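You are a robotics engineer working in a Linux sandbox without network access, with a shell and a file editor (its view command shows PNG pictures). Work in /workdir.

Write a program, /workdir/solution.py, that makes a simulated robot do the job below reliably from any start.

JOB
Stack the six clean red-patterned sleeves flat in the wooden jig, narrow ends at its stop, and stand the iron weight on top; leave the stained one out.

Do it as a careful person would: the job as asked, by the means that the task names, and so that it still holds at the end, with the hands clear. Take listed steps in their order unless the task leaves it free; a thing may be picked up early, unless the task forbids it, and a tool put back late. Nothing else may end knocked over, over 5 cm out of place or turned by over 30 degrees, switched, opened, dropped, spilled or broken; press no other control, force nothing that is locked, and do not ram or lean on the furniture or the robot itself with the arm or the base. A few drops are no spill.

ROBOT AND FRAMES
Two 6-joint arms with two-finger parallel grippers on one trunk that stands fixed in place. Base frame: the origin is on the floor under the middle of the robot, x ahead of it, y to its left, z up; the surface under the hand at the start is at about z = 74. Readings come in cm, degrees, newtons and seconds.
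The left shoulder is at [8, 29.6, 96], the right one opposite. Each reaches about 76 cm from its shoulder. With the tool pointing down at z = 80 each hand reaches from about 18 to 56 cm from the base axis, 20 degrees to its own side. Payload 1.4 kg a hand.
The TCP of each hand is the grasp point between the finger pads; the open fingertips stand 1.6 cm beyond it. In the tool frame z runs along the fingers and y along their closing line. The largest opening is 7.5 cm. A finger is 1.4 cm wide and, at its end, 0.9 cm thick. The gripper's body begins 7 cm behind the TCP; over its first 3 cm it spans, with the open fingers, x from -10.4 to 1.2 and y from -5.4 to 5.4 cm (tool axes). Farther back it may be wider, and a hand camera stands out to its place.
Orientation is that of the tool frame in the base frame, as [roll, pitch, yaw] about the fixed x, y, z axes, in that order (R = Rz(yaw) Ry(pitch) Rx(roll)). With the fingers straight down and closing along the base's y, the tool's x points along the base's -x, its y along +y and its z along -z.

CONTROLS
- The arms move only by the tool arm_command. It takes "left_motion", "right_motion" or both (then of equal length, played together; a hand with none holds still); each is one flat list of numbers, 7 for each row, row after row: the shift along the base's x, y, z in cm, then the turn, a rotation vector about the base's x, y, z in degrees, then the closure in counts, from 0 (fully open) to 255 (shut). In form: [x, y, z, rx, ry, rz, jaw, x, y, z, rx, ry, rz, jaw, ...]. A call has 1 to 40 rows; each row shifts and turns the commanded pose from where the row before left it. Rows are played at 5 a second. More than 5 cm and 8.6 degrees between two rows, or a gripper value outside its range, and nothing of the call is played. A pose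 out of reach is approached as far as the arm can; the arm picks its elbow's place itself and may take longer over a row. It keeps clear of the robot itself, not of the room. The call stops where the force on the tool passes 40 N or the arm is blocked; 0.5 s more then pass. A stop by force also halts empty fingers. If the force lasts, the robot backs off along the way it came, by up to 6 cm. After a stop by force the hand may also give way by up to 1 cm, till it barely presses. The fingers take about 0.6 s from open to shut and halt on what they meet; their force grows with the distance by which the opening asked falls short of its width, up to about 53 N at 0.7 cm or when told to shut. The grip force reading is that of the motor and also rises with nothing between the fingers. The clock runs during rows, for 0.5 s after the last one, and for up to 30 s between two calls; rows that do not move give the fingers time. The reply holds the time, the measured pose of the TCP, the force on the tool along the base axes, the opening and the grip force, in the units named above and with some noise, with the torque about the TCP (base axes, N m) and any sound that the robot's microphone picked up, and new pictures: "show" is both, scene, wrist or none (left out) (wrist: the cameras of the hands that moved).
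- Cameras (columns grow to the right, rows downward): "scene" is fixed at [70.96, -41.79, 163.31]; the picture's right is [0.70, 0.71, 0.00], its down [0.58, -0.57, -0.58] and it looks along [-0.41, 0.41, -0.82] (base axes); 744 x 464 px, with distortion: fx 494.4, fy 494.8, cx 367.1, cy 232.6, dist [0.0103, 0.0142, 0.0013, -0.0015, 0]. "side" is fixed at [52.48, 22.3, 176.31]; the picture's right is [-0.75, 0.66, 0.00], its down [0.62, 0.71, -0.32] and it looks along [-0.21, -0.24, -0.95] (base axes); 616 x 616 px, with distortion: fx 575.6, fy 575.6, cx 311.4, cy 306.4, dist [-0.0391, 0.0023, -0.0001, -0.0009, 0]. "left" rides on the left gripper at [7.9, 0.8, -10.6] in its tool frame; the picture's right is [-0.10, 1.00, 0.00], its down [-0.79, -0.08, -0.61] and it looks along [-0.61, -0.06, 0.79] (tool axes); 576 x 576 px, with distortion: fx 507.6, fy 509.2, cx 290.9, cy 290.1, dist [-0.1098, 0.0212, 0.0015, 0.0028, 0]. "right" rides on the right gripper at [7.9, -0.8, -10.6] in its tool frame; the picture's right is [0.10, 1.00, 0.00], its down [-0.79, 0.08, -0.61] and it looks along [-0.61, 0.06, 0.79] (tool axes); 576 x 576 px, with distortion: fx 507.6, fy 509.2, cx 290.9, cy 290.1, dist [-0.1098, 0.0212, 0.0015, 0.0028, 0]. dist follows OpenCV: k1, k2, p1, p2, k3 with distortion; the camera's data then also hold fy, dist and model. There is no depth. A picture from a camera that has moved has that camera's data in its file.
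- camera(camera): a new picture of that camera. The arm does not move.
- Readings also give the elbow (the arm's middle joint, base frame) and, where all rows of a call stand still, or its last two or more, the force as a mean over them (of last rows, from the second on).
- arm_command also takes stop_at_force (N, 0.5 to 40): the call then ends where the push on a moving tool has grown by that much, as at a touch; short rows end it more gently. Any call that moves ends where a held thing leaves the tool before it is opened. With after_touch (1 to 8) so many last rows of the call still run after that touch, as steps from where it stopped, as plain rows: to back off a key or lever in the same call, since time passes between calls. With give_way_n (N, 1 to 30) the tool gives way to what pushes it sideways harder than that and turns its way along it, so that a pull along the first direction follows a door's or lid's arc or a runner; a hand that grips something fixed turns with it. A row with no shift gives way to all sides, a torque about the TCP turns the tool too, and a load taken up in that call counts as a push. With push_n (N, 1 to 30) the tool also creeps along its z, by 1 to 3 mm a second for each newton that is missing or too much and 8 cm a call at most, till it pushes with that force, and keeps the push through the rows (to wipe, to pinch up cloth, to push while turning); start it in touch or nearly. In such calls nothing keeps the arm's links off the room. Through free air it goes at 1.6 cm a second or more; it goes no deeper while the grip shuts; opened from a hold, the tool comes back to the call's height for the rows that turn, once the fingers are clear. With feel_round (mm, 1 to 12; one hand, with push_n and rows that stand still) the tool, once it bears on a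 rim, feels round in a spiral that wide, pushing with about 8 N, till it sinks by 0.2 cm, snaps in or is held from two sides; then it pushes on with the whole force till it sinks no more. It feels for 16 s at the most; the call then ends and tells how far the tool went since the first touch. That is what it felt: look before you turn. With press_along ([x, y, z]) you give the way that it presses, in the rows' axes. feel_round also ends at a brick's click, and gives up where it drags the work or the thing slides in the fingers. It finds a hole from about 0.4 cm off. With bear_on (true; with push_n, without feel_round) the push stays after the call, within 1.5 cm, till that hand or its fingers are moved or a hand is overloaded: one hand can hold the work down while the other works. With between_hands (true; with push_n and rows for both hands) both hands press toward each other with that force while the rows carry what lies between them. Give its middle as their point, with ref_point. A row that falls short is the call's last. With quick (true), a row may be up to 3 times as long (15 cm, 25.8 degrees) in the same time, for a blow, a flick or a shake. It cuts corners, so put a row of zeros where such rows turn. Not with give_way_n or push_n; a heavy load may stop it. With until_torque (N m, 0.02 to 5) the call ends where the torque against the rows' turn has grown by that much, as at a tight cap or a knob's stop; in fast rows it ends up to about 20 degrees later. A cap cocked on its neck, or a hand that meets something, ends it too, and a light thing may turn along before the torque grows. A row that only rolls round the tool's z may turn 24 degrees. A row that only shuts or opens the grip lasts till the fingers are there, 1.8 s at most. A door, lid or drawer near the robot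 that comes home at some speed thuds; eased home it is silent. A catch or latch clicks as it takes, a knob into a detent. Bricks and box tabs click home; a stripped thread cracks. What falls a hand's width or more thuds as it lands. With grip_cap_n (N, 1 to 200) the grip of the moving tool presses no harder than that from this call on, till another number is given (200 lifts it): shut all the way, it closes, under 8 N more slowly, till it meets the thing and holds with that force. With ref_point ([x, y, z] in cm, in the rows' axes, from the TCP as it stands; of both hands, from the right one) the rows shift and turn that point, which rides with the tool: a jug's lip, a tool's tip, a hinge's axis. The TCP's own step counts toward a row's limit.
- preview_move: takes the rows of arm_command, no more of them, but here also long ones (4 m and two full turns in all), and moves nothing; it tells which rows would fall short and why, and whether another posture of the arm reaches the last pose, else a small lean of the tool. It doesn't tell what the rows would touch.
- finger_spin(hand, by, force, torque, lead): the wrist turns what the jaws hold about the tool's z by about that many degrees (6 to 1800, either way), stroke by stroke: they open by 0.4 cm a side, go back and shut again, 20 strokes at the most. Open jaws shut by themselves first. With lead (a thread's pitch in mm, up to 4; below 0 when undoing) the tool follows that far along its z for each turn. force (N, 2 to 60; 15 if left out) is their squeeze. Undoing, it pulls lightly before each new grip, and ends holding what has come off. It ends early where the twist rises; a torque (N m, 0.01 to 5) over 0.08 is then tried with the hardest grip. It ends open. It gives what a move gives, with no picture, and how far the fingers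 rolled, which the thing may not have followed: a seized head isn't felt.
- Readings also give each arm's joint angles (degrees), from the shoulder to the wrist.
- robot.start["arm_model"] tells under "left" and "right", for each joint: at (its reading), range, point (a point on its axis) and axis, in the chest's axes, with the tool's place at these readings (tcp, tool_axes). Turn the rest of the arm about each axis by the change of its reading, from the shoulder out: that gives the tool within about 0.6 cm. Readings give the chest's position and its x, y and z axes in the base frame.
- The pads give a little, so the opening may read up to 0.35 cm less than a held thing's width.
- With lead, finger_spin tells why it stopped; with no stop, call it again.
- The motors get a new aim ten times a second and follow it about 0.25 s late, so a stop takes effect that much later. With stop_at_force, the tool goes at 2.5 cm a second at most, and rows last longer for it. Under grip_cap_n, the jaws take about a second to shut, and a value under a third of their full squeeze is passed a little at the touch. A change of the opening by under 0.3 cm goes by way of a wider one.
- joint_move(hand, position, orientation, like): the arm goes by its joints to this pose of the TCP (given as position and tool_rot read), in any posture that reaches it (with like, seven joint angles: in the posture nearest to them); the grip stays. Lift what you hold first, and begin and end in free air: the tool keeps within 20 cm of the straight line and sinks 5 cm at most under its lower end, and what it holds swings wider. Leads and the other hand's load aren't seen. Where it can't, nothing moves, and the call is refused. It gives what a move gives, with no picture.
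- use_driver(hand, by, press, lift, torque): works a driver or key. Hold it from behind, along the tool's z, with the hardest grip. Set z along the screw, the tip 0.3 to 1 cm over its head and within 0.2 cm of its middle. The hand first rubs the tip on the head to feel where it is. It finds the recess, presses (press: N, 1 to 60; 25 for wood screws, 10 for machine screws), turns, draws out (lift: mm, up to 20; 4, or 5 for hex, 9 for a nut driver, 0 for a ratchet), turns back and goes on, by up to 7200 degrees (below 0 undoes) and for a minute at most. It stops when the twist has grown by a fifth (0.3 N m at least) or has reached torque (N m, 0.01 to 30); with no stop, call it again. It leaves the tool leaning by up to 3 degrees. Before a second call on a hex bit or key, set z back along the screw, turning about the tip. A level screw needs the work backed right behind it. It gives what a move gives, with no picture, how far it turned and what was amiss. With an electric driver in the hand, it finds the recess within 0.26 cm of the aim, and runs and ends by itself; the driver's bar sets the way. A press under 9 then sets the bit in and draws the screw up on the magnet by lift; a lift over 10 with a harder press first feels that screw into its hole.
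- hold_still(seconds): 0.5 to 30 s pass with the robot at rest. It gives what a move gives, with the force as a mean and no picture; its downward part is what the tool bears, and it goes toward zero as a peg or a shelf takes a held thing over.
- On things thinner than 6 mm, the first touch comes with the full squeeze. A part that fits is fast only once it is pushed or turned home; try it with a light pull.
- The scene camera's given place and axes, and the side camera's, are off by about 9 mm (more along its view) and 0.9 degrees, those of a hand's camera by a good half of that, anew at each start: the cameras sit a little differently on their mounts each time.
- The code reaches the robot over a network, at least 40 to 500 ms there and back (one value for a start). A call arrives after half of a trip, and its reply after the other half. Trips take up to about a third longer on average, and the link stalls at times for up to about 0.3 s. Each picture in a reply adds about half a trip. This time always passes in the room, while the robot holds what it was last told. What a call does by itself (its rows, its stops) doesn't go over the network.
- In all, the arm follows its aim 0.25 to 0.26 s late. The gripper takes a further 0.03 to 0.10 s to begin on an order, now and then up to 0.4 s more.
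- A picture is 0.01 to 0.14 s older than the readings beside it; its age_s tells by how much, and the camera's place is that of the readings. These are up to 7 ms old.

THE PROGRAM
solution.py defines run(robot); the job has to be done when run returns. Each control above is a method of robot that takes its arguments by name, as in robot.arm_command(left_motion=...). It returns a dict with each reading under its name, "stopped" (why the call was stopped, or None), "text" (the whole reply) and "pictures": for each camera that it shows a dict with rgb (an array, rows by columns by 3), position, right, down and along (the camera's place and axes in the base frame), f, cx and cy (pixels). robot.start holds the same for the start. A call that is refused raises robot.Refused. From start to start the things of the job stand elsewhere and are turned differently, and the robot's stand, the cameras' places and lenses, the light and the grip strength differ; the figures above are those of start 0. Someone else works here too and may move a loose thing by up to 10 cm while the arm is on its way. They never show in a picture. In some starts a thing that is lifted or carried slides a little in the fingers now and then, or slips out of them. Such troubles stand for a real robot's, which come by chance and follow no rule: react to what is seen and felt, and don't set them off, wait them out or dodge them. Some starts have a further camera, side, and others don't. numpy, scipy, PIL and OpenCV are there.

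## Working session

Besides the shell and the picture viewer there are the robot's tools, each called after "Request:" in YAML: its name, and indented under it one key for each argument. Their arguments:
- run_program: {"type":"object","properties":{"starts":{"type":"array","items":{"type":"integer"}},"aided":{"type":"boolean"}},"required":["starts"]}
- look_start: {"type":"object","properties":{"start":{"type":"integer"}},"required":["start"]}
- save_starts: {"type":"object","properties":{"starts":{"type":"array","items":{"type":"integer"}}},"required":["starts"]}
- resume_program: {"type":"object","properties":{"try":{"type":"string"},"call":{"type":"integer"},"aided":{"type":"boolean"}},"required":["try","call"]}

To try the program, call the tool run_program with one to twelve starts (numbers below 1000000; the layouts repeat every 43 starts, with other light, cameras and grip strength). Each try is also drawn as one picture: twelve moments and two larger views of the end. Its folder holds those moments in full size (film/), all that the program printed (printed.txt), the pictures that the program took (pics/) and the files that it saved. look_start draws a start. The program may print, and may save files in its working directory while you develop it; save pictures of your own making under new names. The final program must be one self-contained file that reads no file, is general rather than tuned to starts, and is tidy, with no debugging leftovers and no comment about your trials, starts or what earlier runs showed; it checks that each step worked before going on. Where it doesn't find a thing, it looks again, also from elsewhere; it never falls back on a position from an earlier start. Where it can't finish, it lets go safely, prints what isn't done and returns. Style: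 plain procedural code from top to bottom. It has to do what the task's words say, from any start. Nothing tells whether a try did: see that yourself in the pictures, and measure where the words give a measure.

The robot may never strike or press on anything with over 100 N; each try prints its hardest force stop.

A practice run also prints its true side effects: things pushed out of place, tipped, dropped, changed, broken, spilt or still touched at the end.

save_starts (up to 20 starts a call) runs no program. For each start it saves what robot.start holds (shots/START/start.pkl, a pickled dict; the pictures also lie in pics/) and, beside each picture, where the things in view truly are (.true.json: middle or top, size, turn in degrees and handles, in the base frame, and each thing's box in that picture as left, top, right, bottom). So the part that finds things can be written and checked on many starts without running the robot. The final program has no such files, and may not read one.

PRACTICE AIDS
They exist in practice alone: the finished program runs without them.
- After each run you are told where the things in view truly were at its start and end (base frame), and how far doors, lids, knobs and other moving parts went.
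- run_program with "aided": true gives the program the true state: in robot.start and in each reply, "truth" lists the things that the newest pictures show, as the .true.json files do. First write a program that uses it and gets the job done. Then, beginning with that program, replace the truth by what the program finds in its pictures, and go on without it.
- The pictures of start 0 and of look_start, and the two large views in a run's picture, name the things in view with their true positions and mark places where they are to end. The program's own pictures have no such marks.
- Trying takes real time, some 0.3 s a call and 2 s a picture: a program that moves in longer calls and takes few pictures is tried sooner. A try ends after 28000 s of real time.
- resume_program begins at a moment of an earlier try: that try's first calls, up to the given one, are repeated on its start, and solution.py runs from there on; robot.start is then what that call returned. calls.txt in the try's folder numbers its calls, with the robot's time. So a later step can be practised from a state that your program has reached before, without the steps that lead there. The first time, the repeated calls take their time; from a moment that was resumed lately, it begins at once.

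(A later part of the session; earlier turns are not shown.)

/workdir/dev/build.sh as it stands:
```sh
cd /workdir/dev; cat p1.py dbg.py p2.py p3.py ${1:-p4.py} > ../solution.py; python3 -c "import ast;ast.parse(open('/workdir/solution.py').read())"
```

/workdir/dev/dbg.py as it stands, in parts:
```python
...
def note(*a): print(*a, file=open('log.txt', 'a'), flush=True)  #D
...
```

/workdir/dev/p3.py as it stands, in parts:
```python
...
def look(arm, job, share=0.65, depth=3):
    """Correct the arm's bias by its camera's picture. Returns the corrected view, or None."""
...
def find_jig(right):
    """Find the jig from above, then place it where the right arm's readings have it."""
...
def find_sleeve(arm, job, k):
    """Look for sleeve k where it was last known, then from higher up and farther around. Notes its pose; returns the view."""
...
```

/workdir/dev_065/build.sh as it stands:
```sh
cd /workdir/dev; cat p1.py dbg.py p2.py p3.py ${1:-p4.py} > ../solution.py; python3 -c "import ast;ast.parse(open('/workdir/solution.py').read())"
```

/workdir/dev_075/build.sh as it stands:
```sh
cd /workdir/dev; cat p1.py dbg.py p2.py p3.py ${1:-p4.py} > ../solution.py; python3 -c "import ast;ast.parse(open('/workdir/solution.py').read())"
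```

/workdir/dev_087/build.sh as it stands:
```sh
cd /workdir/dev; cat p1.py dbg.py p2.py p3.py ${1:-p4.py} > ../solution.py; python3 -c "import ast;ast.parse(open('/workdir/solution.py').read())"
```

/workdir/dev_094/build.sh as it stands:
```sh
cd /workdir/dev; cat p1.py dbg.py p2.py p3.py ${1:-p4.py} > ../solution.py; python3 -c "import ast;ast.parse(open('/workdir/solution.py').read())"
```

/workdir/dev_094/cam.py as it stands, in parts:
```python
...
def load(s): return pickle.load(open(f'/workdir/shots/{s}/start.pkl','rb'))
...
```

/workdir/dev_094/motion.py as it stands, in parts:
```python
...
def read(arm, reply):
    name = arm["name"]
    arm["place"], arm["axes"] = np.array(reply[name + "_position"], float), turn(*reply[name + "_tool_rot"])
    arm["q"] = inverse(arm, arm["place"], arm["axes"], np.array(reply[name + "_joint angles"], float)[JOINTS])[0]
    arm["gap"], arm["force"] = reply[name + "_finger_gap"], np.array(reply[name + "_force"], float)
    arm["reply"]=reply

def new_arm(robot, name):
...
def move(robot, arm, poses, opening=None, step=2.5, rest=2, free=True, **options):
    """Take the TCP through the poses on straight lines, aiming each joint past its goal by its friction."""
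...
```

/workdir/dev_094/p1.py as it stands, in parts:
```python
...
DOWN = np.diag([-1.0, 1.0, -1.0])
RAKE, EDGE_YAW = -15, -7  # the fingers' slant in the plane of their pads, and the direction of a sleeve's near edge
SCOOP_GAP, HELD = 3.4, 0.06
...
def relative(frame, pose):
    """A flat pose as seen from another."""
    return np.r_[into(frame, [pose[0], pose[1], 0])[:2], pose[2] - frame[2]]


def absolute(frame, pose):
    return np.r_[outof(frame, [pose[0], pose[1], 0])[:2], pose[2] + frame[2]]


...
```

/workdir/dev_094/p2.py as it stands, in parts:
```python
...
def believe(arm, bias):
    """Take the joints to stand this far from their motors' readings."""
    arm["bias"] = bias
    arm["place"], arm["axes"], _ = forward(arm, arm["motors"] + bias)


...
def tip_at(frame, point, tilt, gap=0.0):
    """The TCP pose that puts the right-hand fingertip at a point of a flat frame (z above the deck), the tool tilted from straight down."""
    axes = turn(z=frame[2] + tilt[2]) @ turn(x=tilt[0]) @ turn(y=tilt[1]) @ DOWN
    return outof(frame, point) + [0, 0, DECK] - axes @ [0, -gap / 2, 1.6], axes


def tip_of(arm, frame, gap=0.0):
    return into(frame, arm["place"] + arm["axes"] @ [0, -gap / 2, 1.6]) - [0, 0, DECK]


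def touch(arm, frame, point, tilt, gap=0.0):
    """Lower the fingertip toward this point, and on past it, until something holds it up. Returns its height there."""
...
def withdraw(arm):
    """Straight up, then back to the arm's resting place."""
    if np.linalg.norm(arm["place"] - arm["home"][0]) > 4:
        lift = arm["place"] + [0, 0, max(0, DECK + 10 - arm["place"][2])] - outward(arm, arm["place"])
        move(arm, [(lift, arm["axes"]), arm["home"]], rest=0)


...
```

View /workdir/dev/a.png

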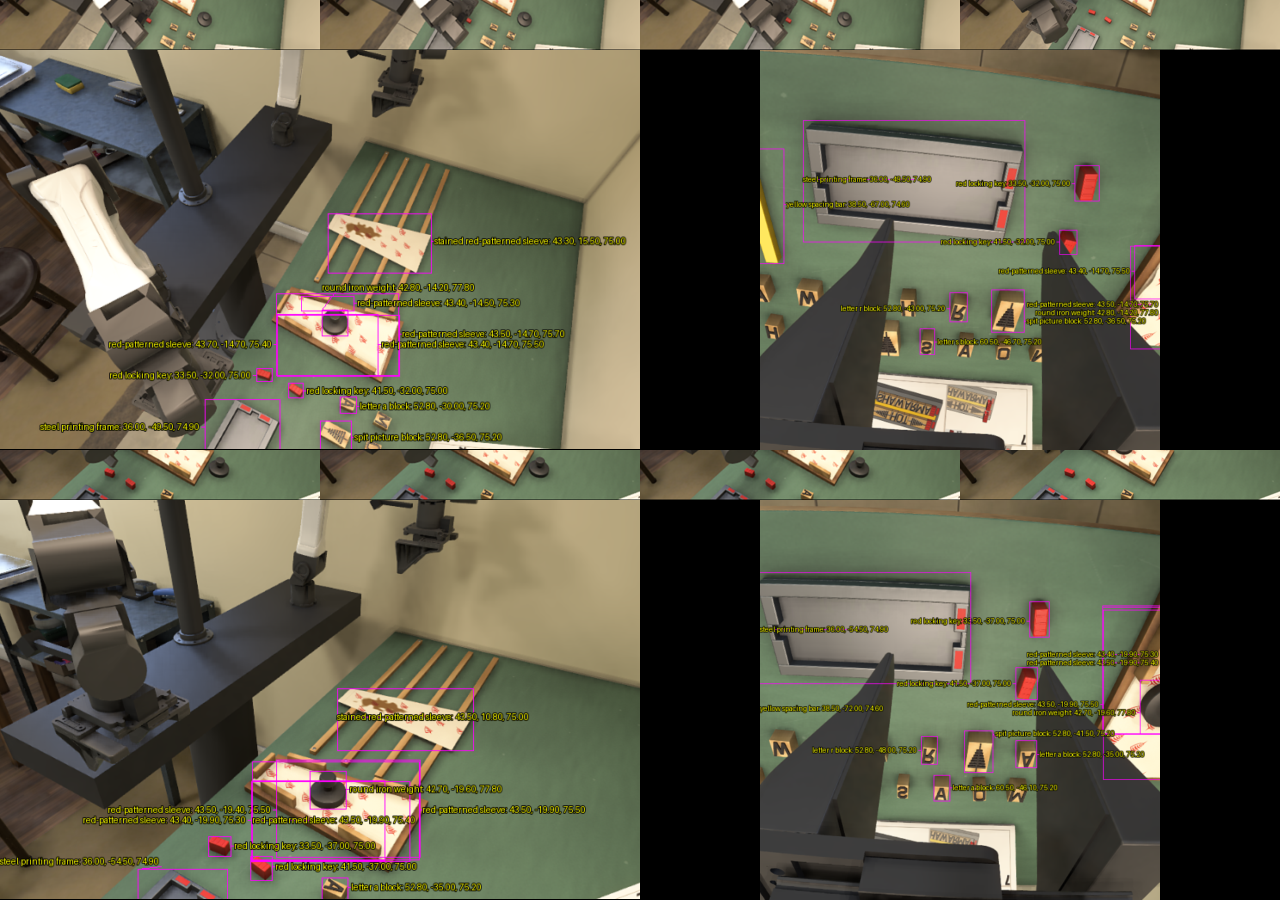

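View /workdir/dev/cr1.png

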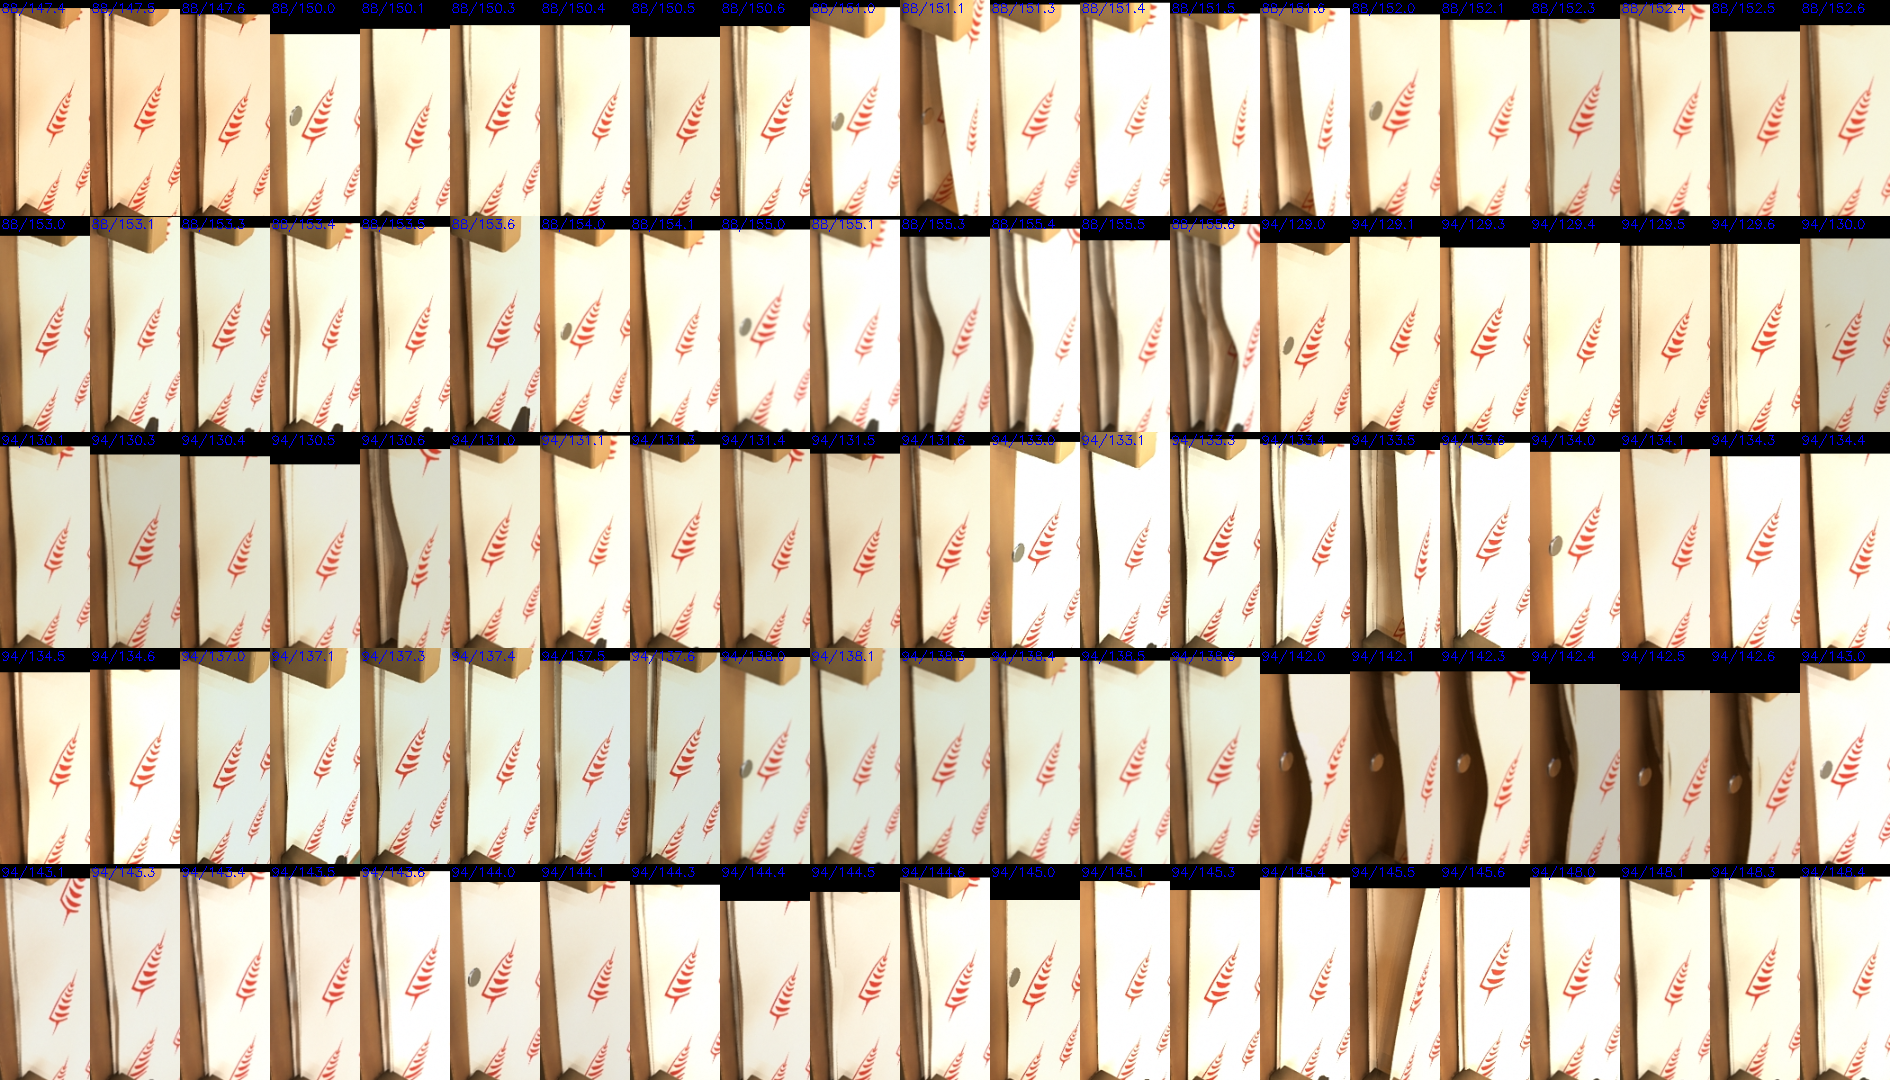

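View /workdir/dev/cr2.png

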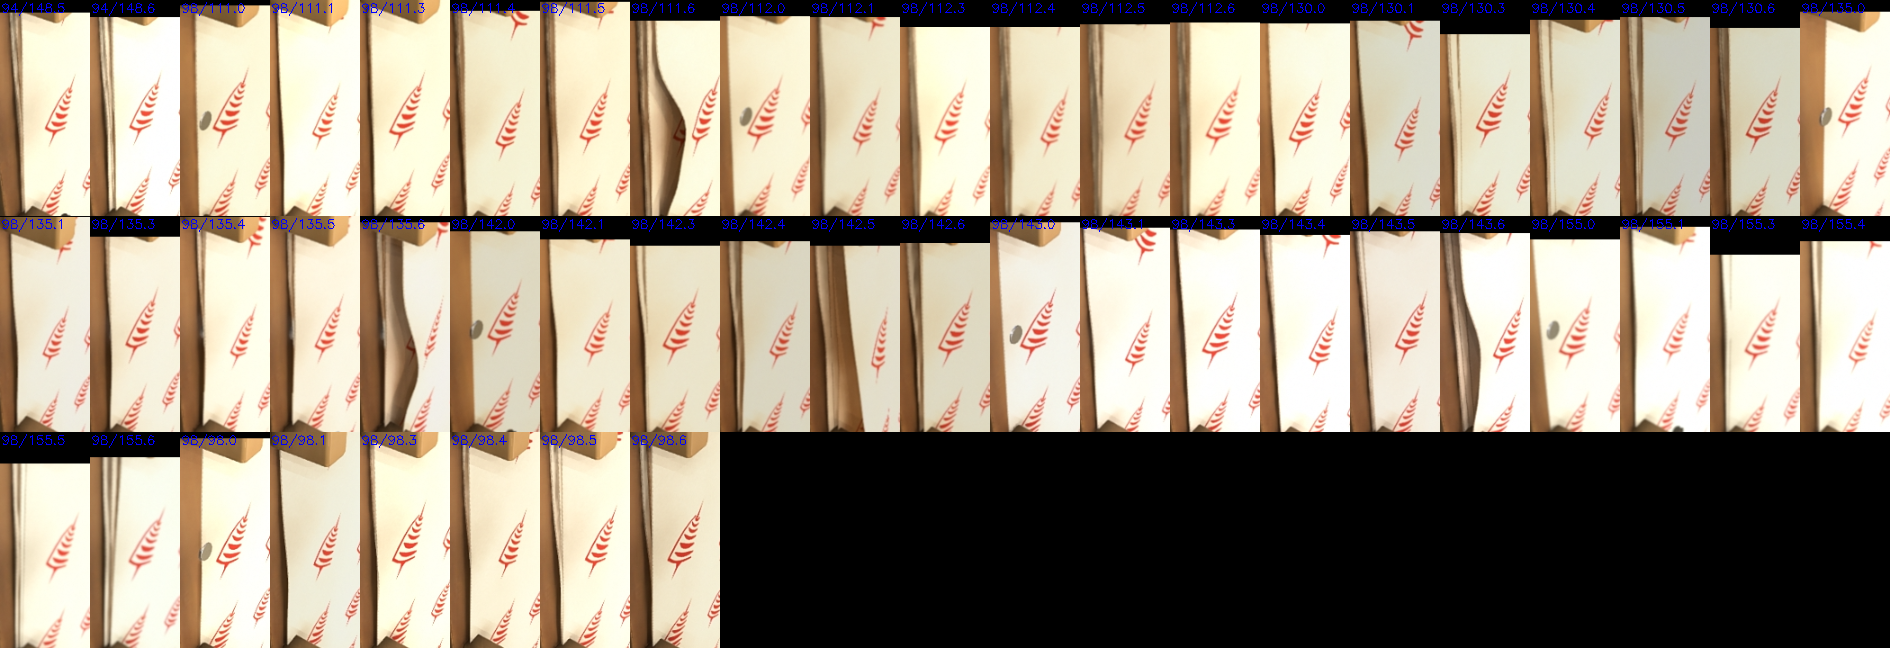

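```bash
cd /workdir && cat > dev/kinkstats.py <<'EOF'
import pickle,glob,re,numpy as np,collections
np.set_printoptions(precision=2,suppress=True,linewidth=200)
rows=pickle.load(open('/workdir/dev/crease_rows.pkl','rb'))
K={'87/111.6','87/112.0','88/155.3','88/155.6','94/130.6','94/142.0','94/142.3','98/111.6','98/135.6','98/143.6'}
J={}
for r in rows:
    run,st=r[0].split('.')[0].split('/')
    if (run,st) not in J:
        a,j=pickle.load(open('/workdir/runs/0%s_start%s/d05.pkl'%(run,st),'rb')); J[run,st]=j['jig']
cnt=collections.Counter(); 
for r in rows:
    run,st=r[0].split('.')[0].split('/'); j=J[run,st]; key=(int(round((j[0]+13.7-33.4)/5)*5+33), int(r[0][-1])%3==0); cnt[key,'n']+=1; cnt[key,'k']+=r[0] in K
    if r[0] in K: print(r, j)
for key in sorted({k[0] for k in cnt}): print(key,cnt[key,'k'],'/',cnt[key,'n'])
A=np.array([r[1:6] for r in rows]); kk=np.array([r[0] in K for r in rows]); k=np.array([int(r[0][-1]) for r in rows])
print('all',A.mean(0),A.std(0)); print('kink',A[kk].mean(0),A[kk].std(0))
for i in (0,1,3,4,5,6): print(i,A[k==i].mean(0),A[k==i].std(0))
EOF
python3 dev/kinkstats.py
```

```text
('87/111.6', 15.83, 15.83, -2.24, 1.52, 0.15, '') [ 29.35 -14.29  -1.  ]
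('87/112.0', 15.4, 15.22, -2.0, 1.84, 0.17, '') [ 29.38 -19.1   -0.5 ]
('88/155.3', 15.54, 15.64, -1.99, 2.18, 0.15, '') [ 29.39 -19.12  -0.5 ]
('88/155.6', 15.48, 15.49, -2.08, 1.87, 0.18, '') [ 29.39 -19.12  -0.5 ]
('94/130.6', 15.46, 15.11, -2.17, 1.7, 0.16, '') [ 29.37 -19.4    0.  ]
('94/142.0', 15.5, 15.57, -2.05, 1.92, 0.18, '') [29.37 -9.53  0.5 ]
('94/142.3', 15.5, 15.27, -2.13, 2.24, 0.18, '') [29.37 -9.53  0.5 ]
('98/111.6', 15.53, 15.45, -2.13, 1.47, 0.15, '') [ 29.35 -14.29  -1.  ]
('98/135.6', 15.56, 15.49, -2.33, 1.85, 0.15, '') [ 24.66 -19.08   0.  ]
('98/143.6', 15.39, 15.49, -2.2, 1.78, 0.17, '') [ 24.43 -14.3    0.  ]
(33, False) 0 / 27
(33, True) 0 / 27
(38, False) 0 / 42
(38, True) 2 / 42
(43, False) 0 / 61
(43, True) 8 / 61
all [15.41 15.34 -2.28  1.56  0.15] [0.21 0.27 0.18 0.33 0.02]
kink [15.52 15.46 -2.13  1.84  0.16] [0.12 0.2  0.1  0.23 0.01]
0 [15.48 15.28 -2.33  1.51  0.15] [0.12 0.21 0.18 0.34 0.02]
1 [15.11 15.04 -2.23  1.58  0.14] [0.16 0.18 0.14 0.26 0.02]
3 [15.5  15.44 -2.26  1.62  0.15] [0.07 0.18 0.2  0.34 0.02]
4 [15.33 15.28 -2.32  1.51  0.15] [0.25 0.31 0.17 0.36 0.02]
5 [15.53 15.53 -2.25  1.61  0.15] [0.1  0.16 0.19 0.34 0.01]
6 [15.53 15.48 -2.29  1.53  0.15] [0.11 0.2  0.21 0.32 0.01]
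```

```bash
cd /workdir && cat > dev/p4_amp.py <<'EOF'


V, SHOTS = {}, []
def keep_shot(arm):
    SHOTS.append(arm['reply']['pictures']['right']['rgb'][:400, 130:390, ::-1])


def scoop(arm, job, k):
    name, v = V['now']
    x, y, yaw = relative(job["jig"], absolute(job["row"][k], (v.get('gx', 15.5), -5.3, 0)))
    site, yaw = absolute(job["jig"], (np.clip(x, 13.6, 16.2), y, 0)), EDGE_YAW + yaw
    upright, flat = (30, RAKE, yaw), (v.get('flat', 52), RAKE, yaw)
    move(arm, [tip_at(site, p, upright, SCOOP_GAP) for p in ((-0.5, -1.2, 4.5), (0, -0.7, 1.6))], SCOOP_GAP, step=2)
    table = touch(arm, site, (0, -0.7, -1.4), upright, SCOOP_GAP)
    for y, z in ((-1.2, 0.28), (-0.4, 0.13), (0.4, 0.03), (1.5, 0)):
        move(arm, [tip_at(site, (0, y, table + job["skim"] + z), upright, SCOOP_GAP)], step=0.5, free=y < 1)
        if tip_of(arm, site, SCOOP_GAP)[1] < min(y - 1, -0.3):
            move(arm, [tip_at(site, (0, -2, z), upright, SCOOP_GAP) for z in (0.5, 4.5)], step=1.2, rest=0)
            job["skim"] += 0.08
            return None
    grip = tip_of(arm, job["row"][k], SCOOP_GAP)[0]
    move(arm, [tip_at(site, (0, 2.1 + v.get('deep', 0), table + 1.0 + v.get('high', 0)), flat, SCOOP_GAP)], step=1.2, rest=0)
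    move(arm, [], 0, rest=4, **v.get('shut', {}))
    note('   shut', round(grip, 2), tip_of(arm, job["row"][k]), arm["gap"])
    job["row"][k] = job["row"][k] + [0, 1, 0]
    move(arm, [tip_at(site, p, flat) for p in ((0, 2.5, 4), (0, 0, 10))], step=v.get('lift', 2), rest=0, show='wrist')
    keep_shot(arm)
    return grip if arm["gap"] > HELD else None


def bring(arm, job, k, grip):
    believe(arm, job["bias at jig"])
    here, above = tip_of(arm, job["jig"]), np.array([grip + 4, 0.5, 13])
    count = int(here[1] / 10) + 1
    for share in np.arange(1, count + 1) / count:
        move(arm, [tip_at(job["jig"], here + share * (above - here), (52 + 20 * share, RAKE, EDGE_YAW))], step=2.5, rest=0, **({'show': 'wrist'} if share == 1 else {}))
    keep_shot(arm)
    del job["row"][k]
    return arm["gap"] > HELD


def lay(arm, job, grip):
    name, v = V['now']
    way = v.get('way', [(4, -3, 8.5, 72), (2.5, -5, 5.5, 67), (1.0, -4.0, 3.4, 63)]) + [(-0.4, -3.5, 2.5, 61), (-0.4, -6.8, 2.5, 61), (-0.4, -7.5, 5, 61)]
    way = [tip_at(job["jig"], (grip + x, y + v.get('deep', 0), z), (tilt, RAKE, EDGE_YAW)) for x, y, z, tilt in way]
    move(arm, way[:-3], step=v.get('step', 1.5), show='wrist')
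    keep_shot(arm)
    move(arm, way[-3:-2], step=0.8)
    move(arm, [], 2, rest=3)
    move(arm, way[-2:], step=1.2, rest=2, show="wrist")
    keep_shot(arm)
    job["stacked"] += 1
    cv2.imwrite('k%d_%s.jpg' % (job['stacked'], name), arm['reply']['pictures']['right']['rgb'][:400, 90:420, ::-1])
    cv2.imwrite('q%d_%s.jpg' % (job['stacked'], name), np.hstack(SHOTS[-4:]))
    if look(arm, job, 0.87, depth=1) is not None:
        job["bias at jig"] = arm["bias"]


def run(robot):
    variants = eval(open('/workdir/dev/variant.txt').read())
    seed = int(open('/workdir/dev/counter.txt').read()); open('/workdir/dev/counter.txt', 'w').write(str(seed + 1))
    right, left = new_arm(robot, "right", (27, -45, 98)), new_arm(robot, "left", (30, 29, 98))
    withdraw(left)
    withdraw(right)
    job = find_jig(right)
    left["home"] = np.array([32, job["jig"][1] + 54, 99]), DOWN
    withdraw(left)
    for k in range(2):
        V['now'] = variants[(seed + k) % len(variants)]
        note('SLEEVE', k, V['now'])
        find_sleeve(right, job, k)
        grip = scoop(right, job, k)
        if grip is None or not bring(right, job, k, grip):
            return
        lay(right, job, grip)
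        move(right, [tip_at(job["jig"], (8, -3, 9), (40, 0, -14))], 7.5, rest=0)
EOF
cat > dev/variant.txt <<'EOF'
[('deep', dict(deep=0.6)),
 ('high', dict(high=0.7)),
 ('wide', dict(gx=16.2))]
EOF
echo 0 > dev/counter.txt
sh dev/build.sh p4_amp.py
```

```text
(no output)
```

Request:
run_program:
  starts: [112,155,111,142,130,241,240,228,216,284,283,271]

```text
start 112: the program ran to its end; ended at 70 s after 39 calls; force stops 0; side effects: none; picture: runs/102_start112/film.png
truly, at the start (base frame, cm): red-patterned sleeve middle [43.4, 39.2, 75.0]; red-patterned sleeve middle [43.7, 31.9, 75.0]; red-patterned sleeve middle [44.0, 25.1, 75.0]; red-patterned sleeve middle [43.4, 17.9, 75.0]; red-patterned sleeve middle [44.0, 3.9, 75.0]; red-patterned sleeve middle [43.4, -3.2, 75.0]; round iron weight middle [61.7, -17.9, 76.3], turned -45.0 degrees; red locking key middle [33.5, -37.0, 75.0], turned -83.0 degrees; steel printing frame middle [36.0, -54.5, 74.9], turned -90.0 degrees; red locking key middle [41.5, -37.0, 75.0], turned -98.0 degrees; stained red-patterned sleeve middle [43.7, 11.1, 75.0]; spit picture block middle [52.8, -41.5, 75.2], turned -2.0 degrees; letter r block middle [52.8, -48.0, 75.2], turned -96.0 degrees; letter a block middle [52.8, -35.0, 75.2], turned -87.0 degrees; yellow spacing bar middle [38.5, -72.0, 74.6], turned 2.0 degrees; letter a block middle [60.5, -46.1, 75.2], turned 88.0 degrees
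truly, at the end (base frame, cm): red-patterned sleeve middle [43.4, 39.2, 75.0]; red-patterned sleeve middle [43.7, 31.9, 75.0]; red-patterned sleeve middle [44.0, 25.1, 75.0]; red-patterned sleeve middle [43.4, 17.9, 75.0]; red-patterned sleeve middle [43.6, -19.8, 75.3]; red-patterned sleeve middle [43.5, -19.2, 75.2]; round iron weight middle [61.7, -17.9, 76.3], turned -45.0 degrees; red locking key middle [33.5, -37.0, 75.0], turned -83.0 degrees; red locking key middle [41.5, -37.0, 75.0], turned -98.0 degrees; letter a block middle [52.8, -35.0, 75.2], turned -87.0 degrees; spit picture block middle [52.8, -41.5, 75.2], turned -2.0 degrees; letter m block middle [60.5, -35.0, 75.2], turned -94.0 degrees; letter o block middle [60.5, -40.6, 75.2], turned -85.0 degrees; letter r block middle [52.8, -48.0, 75.2], turned -96.0 degrees; steel printing frame middle [36.0, -54.5, 74.9], turned -90.0 degrees; letter a block middle [60.5, -46.1, 75.2], turned 88.0 degrees

start 155: the program ran to its end; ended at 69 s after 39 calls; force stops 0; side effects: none; picture: runs/102_start155/film.png
truly, at the start (base frame, cm): red-patterned sleeve middle [43.4, 39.2, 75.0]; red-patterned sleeve middle [43.7, 31.9, 75.0]; red-patterned sleeve middle [44.0, 25.1, 75.0]; red-patterned sleeve middle [43.4, 17.9, 75.0]; red-patterned sleeve middle [44.0, 3.9, 75.0]; red-patterned sleeve middle [43.4, -3.2, 75.0]; round iron weight middle [61.7, -17.9, 76.3], turned -45.0 degrees; red locking key middle [33.5, -37.0, 75.0], turned -83.0 degrees; steel printing frame middle [36.0, -54.5, 74.9], turned -90.0 degrees; stained red-patterned sleeve middle [43.7, 11.1, 75.0]; red locking key middle [41.5, -37.0, 75.0], turned -98.0 degrees; spit picture block middle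 [52.8, -41.5, 75.2], turned -2.0 degrees; letter r block middle [52.8, -48.0, 75.2], turned -96.0 degrees; letter a block middle [52.8, -35.0, 75.2], turned -87.0 degrees; letter a block middle [60.5, -46.1, 75.2], turned 88.0 degrees; letter o block middle [60.5, -40.6, 75.2], turned -85.0 degrees
truly, at the end (base frame, cm): red-patterned sleeve middle [43.4, 39.2, 75.0]; red-patterned sleeve middle [43.7, 31.9, 75.0]; red-patterned sleeve middle [44.0, 25.0, 75.0]; red-patterned sleeve middle [43.4, 17.8, 75.0]; red-patterned sleeve middle [43.7, -19.7, 75.3]; red-patterned sleeve middle [43.6, -19.7, 75.2]; round iron weight middle [61.7, -17.9, 76.3], turned -45.0 degrees; red locking key middle [33.5, -37.0, 75.0], turned -83.0 degrees; red locking key middle [41.5, -37.0, 75.0], turned -98.0 degrees; letter a block middle [52.8, -35.0, 75.2], turned -87.0 degrees; spit picture block middle [52.8, -41.5, 75.2], turned -2.0 degrees; letter m block middle [60.5, -35.0, 75.2], turned -94.0 degrees; letter r block middle [52.8, -48.0, 75.2], turned -96.0 degrees; letter o block middle [60.5, -40.6, 75.2], turned -85.0 degrees; steel printing frame middle [36.0, -54.5, 74.9], turned -90.0 degrees; letter a block middle [60.5, -46.1, 75.2], turned 88.0 degrees

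start 111: the program ran to its end; ended at 77 s after 40 calls; force stops 0; side effects: none; picture: runs/102_start111/film.png
truly, at the start (base frame, cm): red-patterned sleeve middle [43.4, 44.2, 75.0]; red-patterned sleeve middle [43.7, 36.9, 75.0]; red-patterned sleeve middle [44.0, 30.1, 75.0]; red-patterned sleeve middle [43.4, 22.9, 75.0]; red-patterned sleeve middle [44.0, 9.0, 75.0]; red-patterned sleeve middle [43.4, 1.9, 75.0]; round iron weight middle [63.6, -21.0, 76.3], turned 118.0 degrees; stained red-patterned sleeve middle [43.7, 16.2, 75.0]; steel printing frame middle [36.0, -49.5, 74.9], turned -90.0 degrees; red locking key middle [33.5, -32.0, 75.0], turned -83.0 degrees; red locking key middle [41.5, -32.0, 75.0], turned -98.0 degrees; letter r block middle [52.8, -43.0, 75.2], turned -96.0 degrees; spit picture block middle [52.8, -36.5, 75.2], turned -2.0 degrees; letter a block middle [52.8, -30.0, 75.2], turned -87.0 degrees; yellow spacing bar middle [38.5, -67.0, 74.6], turned 2.0 degrees; letter a block middle [60.5, -41.1, 75.2], turned 88.0 degrees
truly, at the end (base frame, cm): red-patterned sleeve middle [43.4, 44.2, 75.0]; red-patterned sleeve middle [43.7, 36.9, 75.0]; red-patterned sleeve middle [44.0, 30.1, 75.0]; red-patterned sleeve middle [43.4, 22.9, 75.0]; red-patterned sleeve middle [43.5, -15.0, 75.3]; red-patterned sleeve middle [43.4, -14.2, 75.2]; round iron weight middle [63.6, -21.0, 76.3], turned 118.0 degrees; red locking key middle [33.5, -32.0, 75.0], turned -83.0 degrees; red locking key middle [41.5, -32.0, 75.0], turned -98.0 degrees; letter a block middle [52.8, -30.0, 75.2], turned -87.0 degrees; spit picture block middle [52.8, -36.5, 75.2], turned -2.0 degrees; letter m block middle [60.5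, -30.0, 75.2], turned -94.0 degrees; letter r block middle [52.8, -43.0, 75.2], turned -96.0 degrees; letter o block middle [60.5, -35.5, 75.2], turned -85.0 degrees; steel printing frame middle [36.0, -49.5, 74.9], turned -90.0 degrees; letter a block middle [60.5, -41.1, 75.2], turned 88.0 degrees

start 142: the program ran to its end; ended at 73 s after 39 calls; force stops 0; side effects: none; picture: runs/102_start142/film.png
truly, at the start (base frame, cm): red-patterned sleeve middle [43.4, 49.2, 75.0]; red-patterned sleeve middle [43.7, 41.9, 75.0]; red-patterned sleeve middle [44.0, 35.1, 75.0]; red-patterned sleeve middle [43.4, 27.9, 75.0]; red-patterned sleeve middle [44.0, 14.0, 75.0]; red-patterned sleeve middle [43.4, 6.9, 75.0]; round iron weight middle [64.6, 9.7, 76.3], turned 29.0 degrees; steel printing frame middle [36.0, -44.5, 74.9], turned -90.0 degrees; red locking key middle [33.5, -27.0, 75.0], turned -83.0 degrees; red locking key middle [41.5, -27.0, 75.0], turned -98.0 degrees; letter r block middle [52.8, -38.0, 75.2], turned -96.0 degrees; stained red-patterned sleeve middle [43.7, 21.2, 75.0]; spit picture block middle [52.8, -31.5, 75.2], turned -2.0 degrees; letter a block middle [52.8, -25.0, 75.2], turned -87.0 degrees; yellow spacing bar middle [38.5, -62.0, 74.6], turned 2.0 degrees; letter a block middle [60.5, -36.1, 75.2], turned 88.0 degrees
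truly, at the end (base frame, cm): red-patterned sleeve middle [43.4, 49.2, 75.0]; red-patterned sleeve middle [43.7, 41.9, 75.0]; red-patterned sleeve middle [44.0, 35.1, 75.0]; red-patterned sleeve middle [43.4, 27.9, 75.0]; red-patterned sleeve middle [43.6, -9.6, 75.3]; red-patterned sleeve middle [43.5, -9.4, 75.2]; round iron weight middle [64.6, 9.7, 76.3], turned 29.0 degrees; red locking key middle [33.5, -27.0, 75.0], turned -83.0 degrees; red locking key middle [41.5, -27.0, 75.0], turned -98.0 degrees; letter a block middle [52.8, -25.0, 75.2], turned -87.0 degrees; spit picture block middle [52.8, -31.5, 75.2], turned -2.0 degrees; letter m block middle [60.5, -25.0, 75.2], turned -94.0 degrees; letter o block middle [60.5, -30.5, 75.2], turned -85.0 degrees; letter r block middle [52.8, -38.0, 75.2], turned -96.0 degrees; steel printing frame middle [36.0, -44.5, 74.9], turned -90.0 degrees; letter a block middle [60.5, -36.1, 75.2], turned 88.0 degrees

start 130: the program ran to its end; ended at 71 s after 39 calls; force stops 0; side effects: none; picture: runs/102_start130/film.png
truly, at the start (base frame, cm): red-patterned sleeve middle [43.4, 39.2, 75.0]; red-patterned sleeve middle [43.7, 31.9, 75.0]; red-patterned sleeve middle [44.0, 25.1, 75.0]; red-patterned sleeve middle [43.4, 17.9, 75.0]; red-patterned sleeve middle [44.0, 3.9, 75.0]; red-patterned sleeve middle [43.4, -3.2, 75.0]; round iron weight middle [63.7, -15.8, 76.3], turned -60.0 degrees; red locking key middle [33.5, -37.0, 75.0], turned -83.0 degrees; stained red-patterned sleeve middle [43.7, 11.1, 75.0]; steel printing frame middle [36.0, -54.5, 74.9], turned -90.0 degrees; red locking key middle [41.5, -37.0, 75.0], turned -98.0 degrees; spit picture block middle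 [52.8, -41.5, 75.2], turned -2.0 degrees; letter r block middle [52.8, -48.0, 75.2], turned -96.0 degrees; letter a block middle [52.8, -35.0, 75.2], turned -87.0 degrees; yellow spacing bar middle [38.5, -72.0, 74.6], turned 2.0 degrees; letter a block middle [60.5, -46.1, 75.2], turned 88.0 degrees
truly, at the end (base frame, cm): red-patterned sleeve middle [43.4, 39.2, 75.0]; red-patterned sleeve middle [43.7, 31.9, 75.0]; red-patterned sleeve middle [44.0, 25.1, 75.0]; red-patterned sleeve middle [43.4, 17.9, 75.0]; red-patterned sleeve middle [43.7, -19.7, 75.3]; red-patterned sleeve middle [43.5, -19.1, 75.2]; round iron weight middle [63.7, -15.8, 76.3], turned -60.0 degrees; red locking key middle [33.5, -37.0, 75.0], turned -83.0 degrees; red locking key middle [41.5, -37.0, 75.0], turned -98.0 degrees; letter a block middle [52.8, -35.0, 75.2], turned -87.0 degrees; spit picture block middle [52.8, -41.5, 75.2], turned -2.0 degrees; letter m block middle [60.5, -35.0, 75.2], turned -94.0 degrees; letter o block middle [60.5, -40.6, 75.2], turned -85.0 degrees; letter r block middle [52.8, -48.0, 75.2], turned -96.0 degrees; steel printing frame middle [36.0, -54.5, 74.9], turned -90.0 degrees; letter a block middle [60.5, -46.1, 75.2], turned 88.0 degrees

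start 241: the program ran to its end; ended at 76 s after 39 calls; force stops 0; side effects: none; picture: runs/102_start241/film.png
truly, at the start (base frame, cm): red-patterned sleeve middle [43.4, 39.2, 75.0]; red-patterned sleeve middle [43.7, 31.9, 75.0]; red-patterned sleeve middle [44.0, 25.1, 75.0]; red-patterned sleeve middle [43.4, 17.9, 75.0]; red-patterned sleeve middle [44.0, 4.0, 75.0]; red-patterned sleeve middle [43.4, -3.1, 75.0]; round iron weight middle [61.7, -17.9, 76.3], turned -45.0 degrees; red locking key middle [33.5, -37.0, 75.0], turned -83.0 degrees; steel printing frame middle [36.0, -54.5, 74.9], turned -90.0 degrees; red locking key middle [41.5, -37.0, 75.0], turned -98.0 degrees; stained red-patterned sleeve middle [43.7, 11.2, 75.0]; spit picture block middle [52.8, -41.5, 75.2], turned -2.0 degrees; letter r block middle [52.8, -48.0, 75.2], turned -96.0 degrees; letter a block middle [52.8, -35.0, 75.2], turned -87.0 degrees; letter a block middle [60.5, -46.1, 75.2], turned 88.0 degrees; letter o block middle [60.5, -40.5, 75.2], turned -85.0 degrees
truly, at the end (base frame, cm): red-patterned sleeve middle [43.4, 39.2, 75.0]; red-patterned sleeve middle [43.7, 31.9, 75.0]; red-patterned sleeve middle [44.0, 25.1, 75.0]; red-patterned sleeve middle [43.4, 17.9, 75.0]; red-patterned sleeve middle [43.5, -19.5, 75.6]; red-patterned sleeve middle [43.5, -19.5, 75.2]; round iron weight middle [61.7, -17.9, 76.3], turned -45.0 degrees; red locking key middle [33.5, -37.0, 75.0], turned -83.0 degrees; red locking key middle [41.5, -37.0, 75.0], turned -98.0 degrees; letter a block middle [52.8, -35.0, 75.2], turned -87.0 degrees; spit picture block middle [52.8, -41.5, 75.2], turned -2.0 degrees; letter m block middle [60.5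, -35.0, 75.2], turned -94.0 degrees; letter o block middle [60.5, -40.5, 75.2], turned -85.0 degrees; letter r block middle [52.8, -48.0, 75.2], turned -96.0 degrees; steel printing frame middle [36.0, -54.5, 74.9], turned -90.0 degrees; letter a block middle [60.5, -46.1, 75.2], turned 88.0 degrees

start 240: the program ran to its end; ended at 72 s after 40 calls; force stops 0; side effects: none; picture: runs/102_start240/film.png
truly, at the start (base frame, cm): red-patterned sleeve middle [43.4, 44.2, 75.0]; red-patterned sleeve middle [43.7, 36.9, 75.0]; red-patterned sleeve middle [44.0, 30.1, 75.0]; red-patterned sleeve middle [43.4, 22.9, 75.0]; red-patterned sleeve middle [44.0, 9.0, 75.0]; red-patterned sleeve middle [43.4, 1.9, 75.0]; round iron weight middle [63.6, -21.0, 76.3], turned 118.0 degrees; red locking key middle [33.5, -32.0, 75.0], turned -83.0 degrees; steel printing frame middle [36.0, -49.5, 74.9], turned -90.0 degrees; red locking key middle [41.5, -32.0, 75.0], turned -98.0 degrees; stained red-patterned sleeve middle [43.7, 16.2, 75.0]; letter r block middle [52.8, -43.0, 75.2], turned -96.0 degrees; spit picture block middle [52.8, -36.5, 75.2], turned -2.0 degrees; letter a block middle [52.8, -30.0, 75.2], turned -87.0 degrees; yellow spacing bar middle [38.5, -67.0, 74.6], turned 2.0 degrees; letter a block middle [60.5, -41.1, 75.2], turned 88.0 degrees
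truly, at the end (base frame, cm): red-patterned sleeve middle [43.4, 44.2, 75.0]; red-patterned sleeve middle [43.7, 36.9, 75.0]; red-patterned sleeve middle [44.0, 30.1, 75.0]; red-patterned sleeve middle [43.4, 22.9, 75.0]; red-patterned sleeve middle [43.7, -14.9, 75.3]; red-patterned sleeve middle [43.4, -14.0, 75.2]; round iron weight middle [63.6, -21.0, 76.3], turned 118.0 degrees; red locking key middle [33.5, -32.0, 75.0], turned -83.0 degrees; red locking key middle [41.5, -32.0, 75.0], turned -98.0 degrees; letter a block middle [52.8, -30.0, 75.2], turned -87.0 degrees; spit picture block middle [52.8, -36.5, 75.2], turned -2.0 degrees; letter m block middle [60.5, -30.0, 75.2], turned -94.0 degrees; letter r block middle [52.8, -43.0, 75.2], turned -96.0 degrees; letter o block middle [60.5, -35.5, 75.2], turned -85.0 degrees; steel printing frame middle [36.0, -49.5, 74.9], turned -90.0 degrees; letter a block middle [60.5, -41.1, 75.2], turned 88.0 degrees

start 228: the program ran to its end; ended at 71 s after 39 calls; force stops 0; side effects: none; picture: runs/102_start228/film.png
truly, at the start (base frame, cm): red-patterned sleeve middle [43.4, 49.2, 75.0]; red-patterned sleeve middle [43.7, 41.9, 75.0]; red-patterned sleeve middle [44.0, 35.1, 75.0]; red-patterned sleeve middle [43.4, 27.9, 75.0]; red-patterned sleeve middle [44.0, 14.0, 75.0]; red-patterned sleeve middle [43.4, 6.9, 75.0]; round iron weight middle [64.6, 9.7, 76.3], turned 29.0 degrees; steel printing frame middle [36.0, -44.5, 74.9], turned -90.0 degrees; red locking key middle [33.5, -27.0, 75.0], turned -83.0 degrees; red locking key middle [41.5, -27.0, 75.0], turned -98.0 degrees; stained red-patterned sleeve middle [43.7, 21.2, 75.0]; letter r block middle [52.8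, -38.0, 75.2], turned -96.0 degrees; spit picture block middle [52.8, -31.5, 75.2], turned -2.0 degrees; letter a block middle [52.8, -25.0, 75.2], turned -87.0 degrees; yellow spacing bar middle [38.5, -62.0, 74.6], turned 2.0 degrees; letter a block middle [60.5, -36.1, 75.2], turned 88.0 degrees
truly, at the end (base frame, cm): red-patterned sleeve middle [43.4, 49.2, 75.0]; red-patterned sleeve middle [43.7, 41.9, 75.0]; red-patterned sleeve middle [44.0, 35.1, 75.0]; red-patterned sleeve middle [43.4, 28.0, 75.0]; red-patterned sleeve middle [43.9, -9.5, 75.3]; red-patterned sleeve middle [43.5, -9.4, 75.2]; round iron weight middle [64.6, 9.7, 76.3], turned 29.0 degrees; red locking key middle [33.5, -27.0, 75.0], turned -83.0 degrees; red locking key middle [41.5, -27.0, 75.0], turned -98.0 degrees; letter a block middle [52.8, -25.0, 75.2], turned -87.0 degrees; spit picture block middle [52.8, -31.5, 75.2], turned -2.0 degrees; letter m block middle [60.5, -25.0, 75.2], turned -94.0 degrees; letter r block middle [52.8, -38.0, 75.2], turned -96.0 degrees; letter o block middle [60.5, -30.5, 75.2], turned -85.0 degrees; steel printing frame middle [36.0, -44.5, 74.9], turned -90.0 degrees; letter a block middle [60.5, -36.1, 75.2], turned 88.0 degrees

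start 216: the program ran to its end; ended at 69 s after 39 calls; force stops 0; side effects: none; picture: runs/102_start216/film.png
truly, at the start (base frame, cm): red-patterned sleeve middle [43.4, 39.2, 75.0]; red-patterned sleeve middle [43.7, 31.9, 75.0]; red-patterned sleeve middle [44.0, 25.1, 75.0]; red-patterned sleeve middle [43.4, 17.9, 75.0]; red-patterned sleeve middle [44.0, 3.9, 75.0]; red-patterned sleeve middle [43.4, -3.2, 75.0]; round iron weight middle [63.7, -15.8, 76.3], turned -60.0 degrees; red locking key middle [33.5, -37.0, 75.0], turned -83.0 degrees; steel printing frame middle [36.0, -54.5, 74.9], turned -90.0 degrees; red locking key middle [41.5, -37.0, 75.0], turned -98.0 degrees; stained red-patterned sleeve middle [43.7, 11.1, 75.0]; spit picture block middle [52.8, -41.5, 75.2], turned -2.0 degrees; letter r block middle [52.8, -48.0, 75.2], turned -96.0 degrees; letter a block middle [52.8, -35.0, 75.2], turned -87.0 degrees; yellow spacing bar middle [38.5, -72.0, 74.6], turned 2.0 degrees; letter a block middle [60.5, -46.1, 75.2], turned 88.0 degrees
truly, at the end (base frame, cm): red-patterned sleeve middle [43.4, 39.2, 75.0]; red-patterned sleeve middle [43.7, 31.9, 75.0]; red-patterned sleeve middle [44.0, 25.1, 75.0]; red-patterned sleeve middle [43.4, 17.9, 75.0]; red-patterned sleeve middle [43.5, -20.0, 75.3]; red-patterned sleeve middle [44.3, -19.3, 75.2]; round iron weight middle [63.7, -15.8, 76.3], turned -60.0 degrees; red locking key middle [33.5, -37.0, 75.0], turned -83.0 degrees; red locking key middle [41.5, -37.0, 75.0], turned -98.0 degrees; letter a block middle [52.8, -35.0, 75.2], turned -87.0 degrees; spit picture block middle [52.8, -41.5, 75.2], turned -2.0 degrees; letter m block middle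 [60.5, -35.0, 75.2], turned -94.0 degrees; letter o block middle [60.5, -40.6, 75.2], turned -85.0 degrees; letter r block middle [52.8, -48.0, 75.2], turned -96.0 degrees; steel printing frame middle [36.0, -54.5, 74.9], turned -90.0 degrees; letter a block middle [60.5, -46.1, 75.2], turned 88.0 degrees

start 284: the program ran to its end; ended at 77 s after 39 calls; force stops 0; side effects: none; picture: runs/102_start284/film.png
truly, at the start (base frame, cm): red-patterned sleeve middle [43.4, 39.2, 75.0]; red-patterned sleeve middle [43.7, 31.9, 75.0]; red-patterned sleeve middle [44.0, 25.1, 75.0]; red-patterned sleeve middle [43.4, 17.9, 75.0]; red-patterned sleeve middle [44.0, 4.0, 75.0]; red-patterned sleeve middle [43.4, -3.1, 75.0]; round iron weight middle [61.7, -17.9, 76.3], turned -45.0 degrees; red locking key middle [33.5, -37.0, 75.0], turned -83.0 degrees; stained red-patterned sleeve middle [43.7, 11.2, 75.0]; steel printing frame middle [36.0, -54.5, 74.9], turned -90.0 degrees; red locking key middle [41.5, -37.0, 75.0], turned -98.0 degrees; spit picture block middle [52.8, -41.5, 75.2], turned -2.0 degrees; letter r block middle [52.8, -48.0, 75.2], turned -96.0 degrees; letter a block middle [52.8, -35.0, 75.2], turned -87.0 degrees; letter a block middle [60.5, -46.1, 75.2], turned 88.0 degrees; letter o block middle [60.5, -40.5, 75.2], turned -85.0 degrees
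truly, at the end (base frame, cm): red-patterned sleeve middle [43.4, 39.2, 75.0]; red-patterned sleeve middle [43.7, 31.9, 75.0]; red-patterned sleeve middle [44.0, 25.1, 75.0]; red-patterned sleeve middle [43.4, 17.9, 75.0]; red-patterned sleeve middle [44.2, -19.6, 75.3]; red-patterned sleeve middle [43.4, -19.4, 75.2]; round iron weight middle [61.7, -17.9, 76.3], turned -45.0 degrees; red locking key middle [33.5, -37.0, 75.0], turned -83.0 degrees; red locking key middle [41.5, -37.0, 75.0], turned -98.0 degrees; letter a block middle [52.8, -35.0, 75.2], turned -87.0 degrees; spit picture block middle [52.8, -41.5, 75.2], turned -2.0 degrees; letter m block middle [60.5, -35.0, 75.2], turned -94.0 degrees; letter o block middle [60.5, -40.5, 75.2], turned -85.0 degrees; steel printing frame middle [36.0, -54.5, 74.9], turned -90.0 degrees; stained red-patterned sleeve middle [43.8, 11.2, 75.0]

start 283: the program ran to its end; ended at 81 s after 39 calls; force stops 0; side effects: none; picture: runs/102_start283/film.png
truly, at the start (base frame, cm): red-patterned sleeve middle [43.4, 44.2, 75.0]; red-patterned sleeve middle [43.7, 36.9, 75.0]; red-patterned sleeve middle [44.0, 30.1, 75.0]; red-patterned sleeve middle [43.4, 22.9, 75.0]; red-patterned sleeve middle [44.0, 9.0, 75.0]; red-patterned sleeve middle [43.4, 1.9, 75.0]; round iron weight middle [63.6, -21.0, 76.3], turned 118.0 degrees; steel printing frame middle [36.0, -49.5, 74.9], turned -90.0 degrees; red locking key middle [33.5, -32.0, 75.0], turned -83.0 degrees; red locking key middle [41.5, -32.0, 75.0], turned -98.0 degrees; stained red-patterned sleeve middle [43.7, 16.2, 75.0]; letter r block middle [52.8, -43.0, 75.2], turned -96.0 degrees; spit picture block middle [52.8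, -36.5, 75.2], turned -2.0 degrees; yellow spacing bar middle [38.5, -67.0, 74.6], turned 2.0 degrees; letter a block middle [52.8, -30.0, 75.2], turned -87.0 degrees; letter a block middle [60.5, -41.1, 75.2], turned 88.0 degrees
truly, at the end (base frame, cm): red-patterned sleeve middle [43.4, 44.2, 75.0]; red-patterned sleeve middle [43.7, 36.9, 75.0]; red-patterned sleeve middle [44.0, 30.1, 75.0]; red-patterned sleeve middle [43.4, 22.9, 75.0]; red-patterned sleeve middle [43.5, -15.0, 75.3]; red-patterned sleeve middle [43.4, -14.4, 75.2]; round iron weight middle [63.6, -21.0, 76.3], turned 118.0 degrees; red locking key middle [33.5, -32.0, 75.0], turned -83.0 degrees; red locking key middle [41.5, -32.0, 75.0], turned -98.0 degrees; letter a block middle [52.8, -30.0, 75.2], turned -87.0 degrees; spit picture block middle [52.8, -36.5, 75.2], turned -2.0 degrees; letter m block middle [60.5, -30.0, 75.2], turned -94.0 degrees; letter r block middle [52.8, -43.0, 75.2], turned -96.0 degrees; letter o block middle [60.5, -35.5, 75.2], turned -85.0 degrees; steel printing frame middle [36.0, -49.5, 74.9], turned -90.0 degrees; letter a block middle [60.5, -41.1, 75.2], turned 88.0 degrees

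start 271: the program ran to its end; ended at 72 s after 40 calls; force stops 0; side effects: none; picture: runs/102_start271/film.png
truly, at the start (base frame, cm): red-patterned sleeve middle [43.4, 49.2, 75.0]; red-patterned sleeve middle [43.7, 41.9, 75.0]; red-patterned sleeve middle [44.0, 35.1, 75.0]; red-patterned sleeve middle [43.4, 27.9, 75.0]; red-patterned sleeve middle [44.0, 14.0, 75.0]; red-patterned sleeve middle [43.4, 6.9, 75.0]; round iron weight middle [64.6, 9.7, 76.3], turned 29.0 degrees; steel printing frame middle [36.0, -44.5, 74.9], turned -90.0 degrees; red locking key middle [33.5, -27.0, 75.0], turned -83.0 degrees; red locking key middle [41.5, -27.0, 75.0], turned -98.0 degrees; stained red-patterned sleeve middle [43.7, 21.2, 75.0]; letter r block middle [52.8, -38.0, 75.2], turned -96.0 degrees; spit picture block middle [52.8, -31.5, 75.2], turned -2.0 degrees; letter a block middle [52.8, -25.0, 75.2], turned -87.0 degrees; yellow spacing bar middle [38.5, -62.0, 74.6], turned 2.0 degrees; letter a block middle [60.5, -36.1, 75.2], turned 88.0 degrees
truly, at the end (base frame, cm): red-patterned sleeve middle [43.4, 49.2, 75.0]; red-patterned sleeve middle [43.7, 41.9, 75.0]; red-patterned sleeve middle [44.0, 35.1, 75.0]; red-patterned sleeve middle [43.4, 27.9, 75.0]; red-patterned sleeve middle [43.5, -9.7, 75.3]; red-patterned sleeve middle [43.5, -9.4, 75.2]; round iron weight middle [64.6, 9.7, 76.3], turned 29.0 degrees; red locking key middle [33.5, -27.0, 75.0], turned -83.0 degrees; red locking key middle [41.5, -27.0, 75.0], turned -98.0 degrees; letter a block middle [52.8, -25.0, 75.2], turned -87.0 degrees; spit picture block middle [52.8, -31.5, 75.2], turned -2.0 degrees; letter m block middle [60.5, -25.0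, 75.2], turned -94.0 degrees; letter o block middle [60.5, -30.5, 75.2], turned -85.0 degrees; letter r block middle [52.8, -38.0, 75.2], turned -96.0 degrees; steel printing frame middle [36.0, -44.5, 74.9], turned -90.0 degrees; letter a block middle [60.5, -36.1, 75.2], turned 88.0 degrees
```

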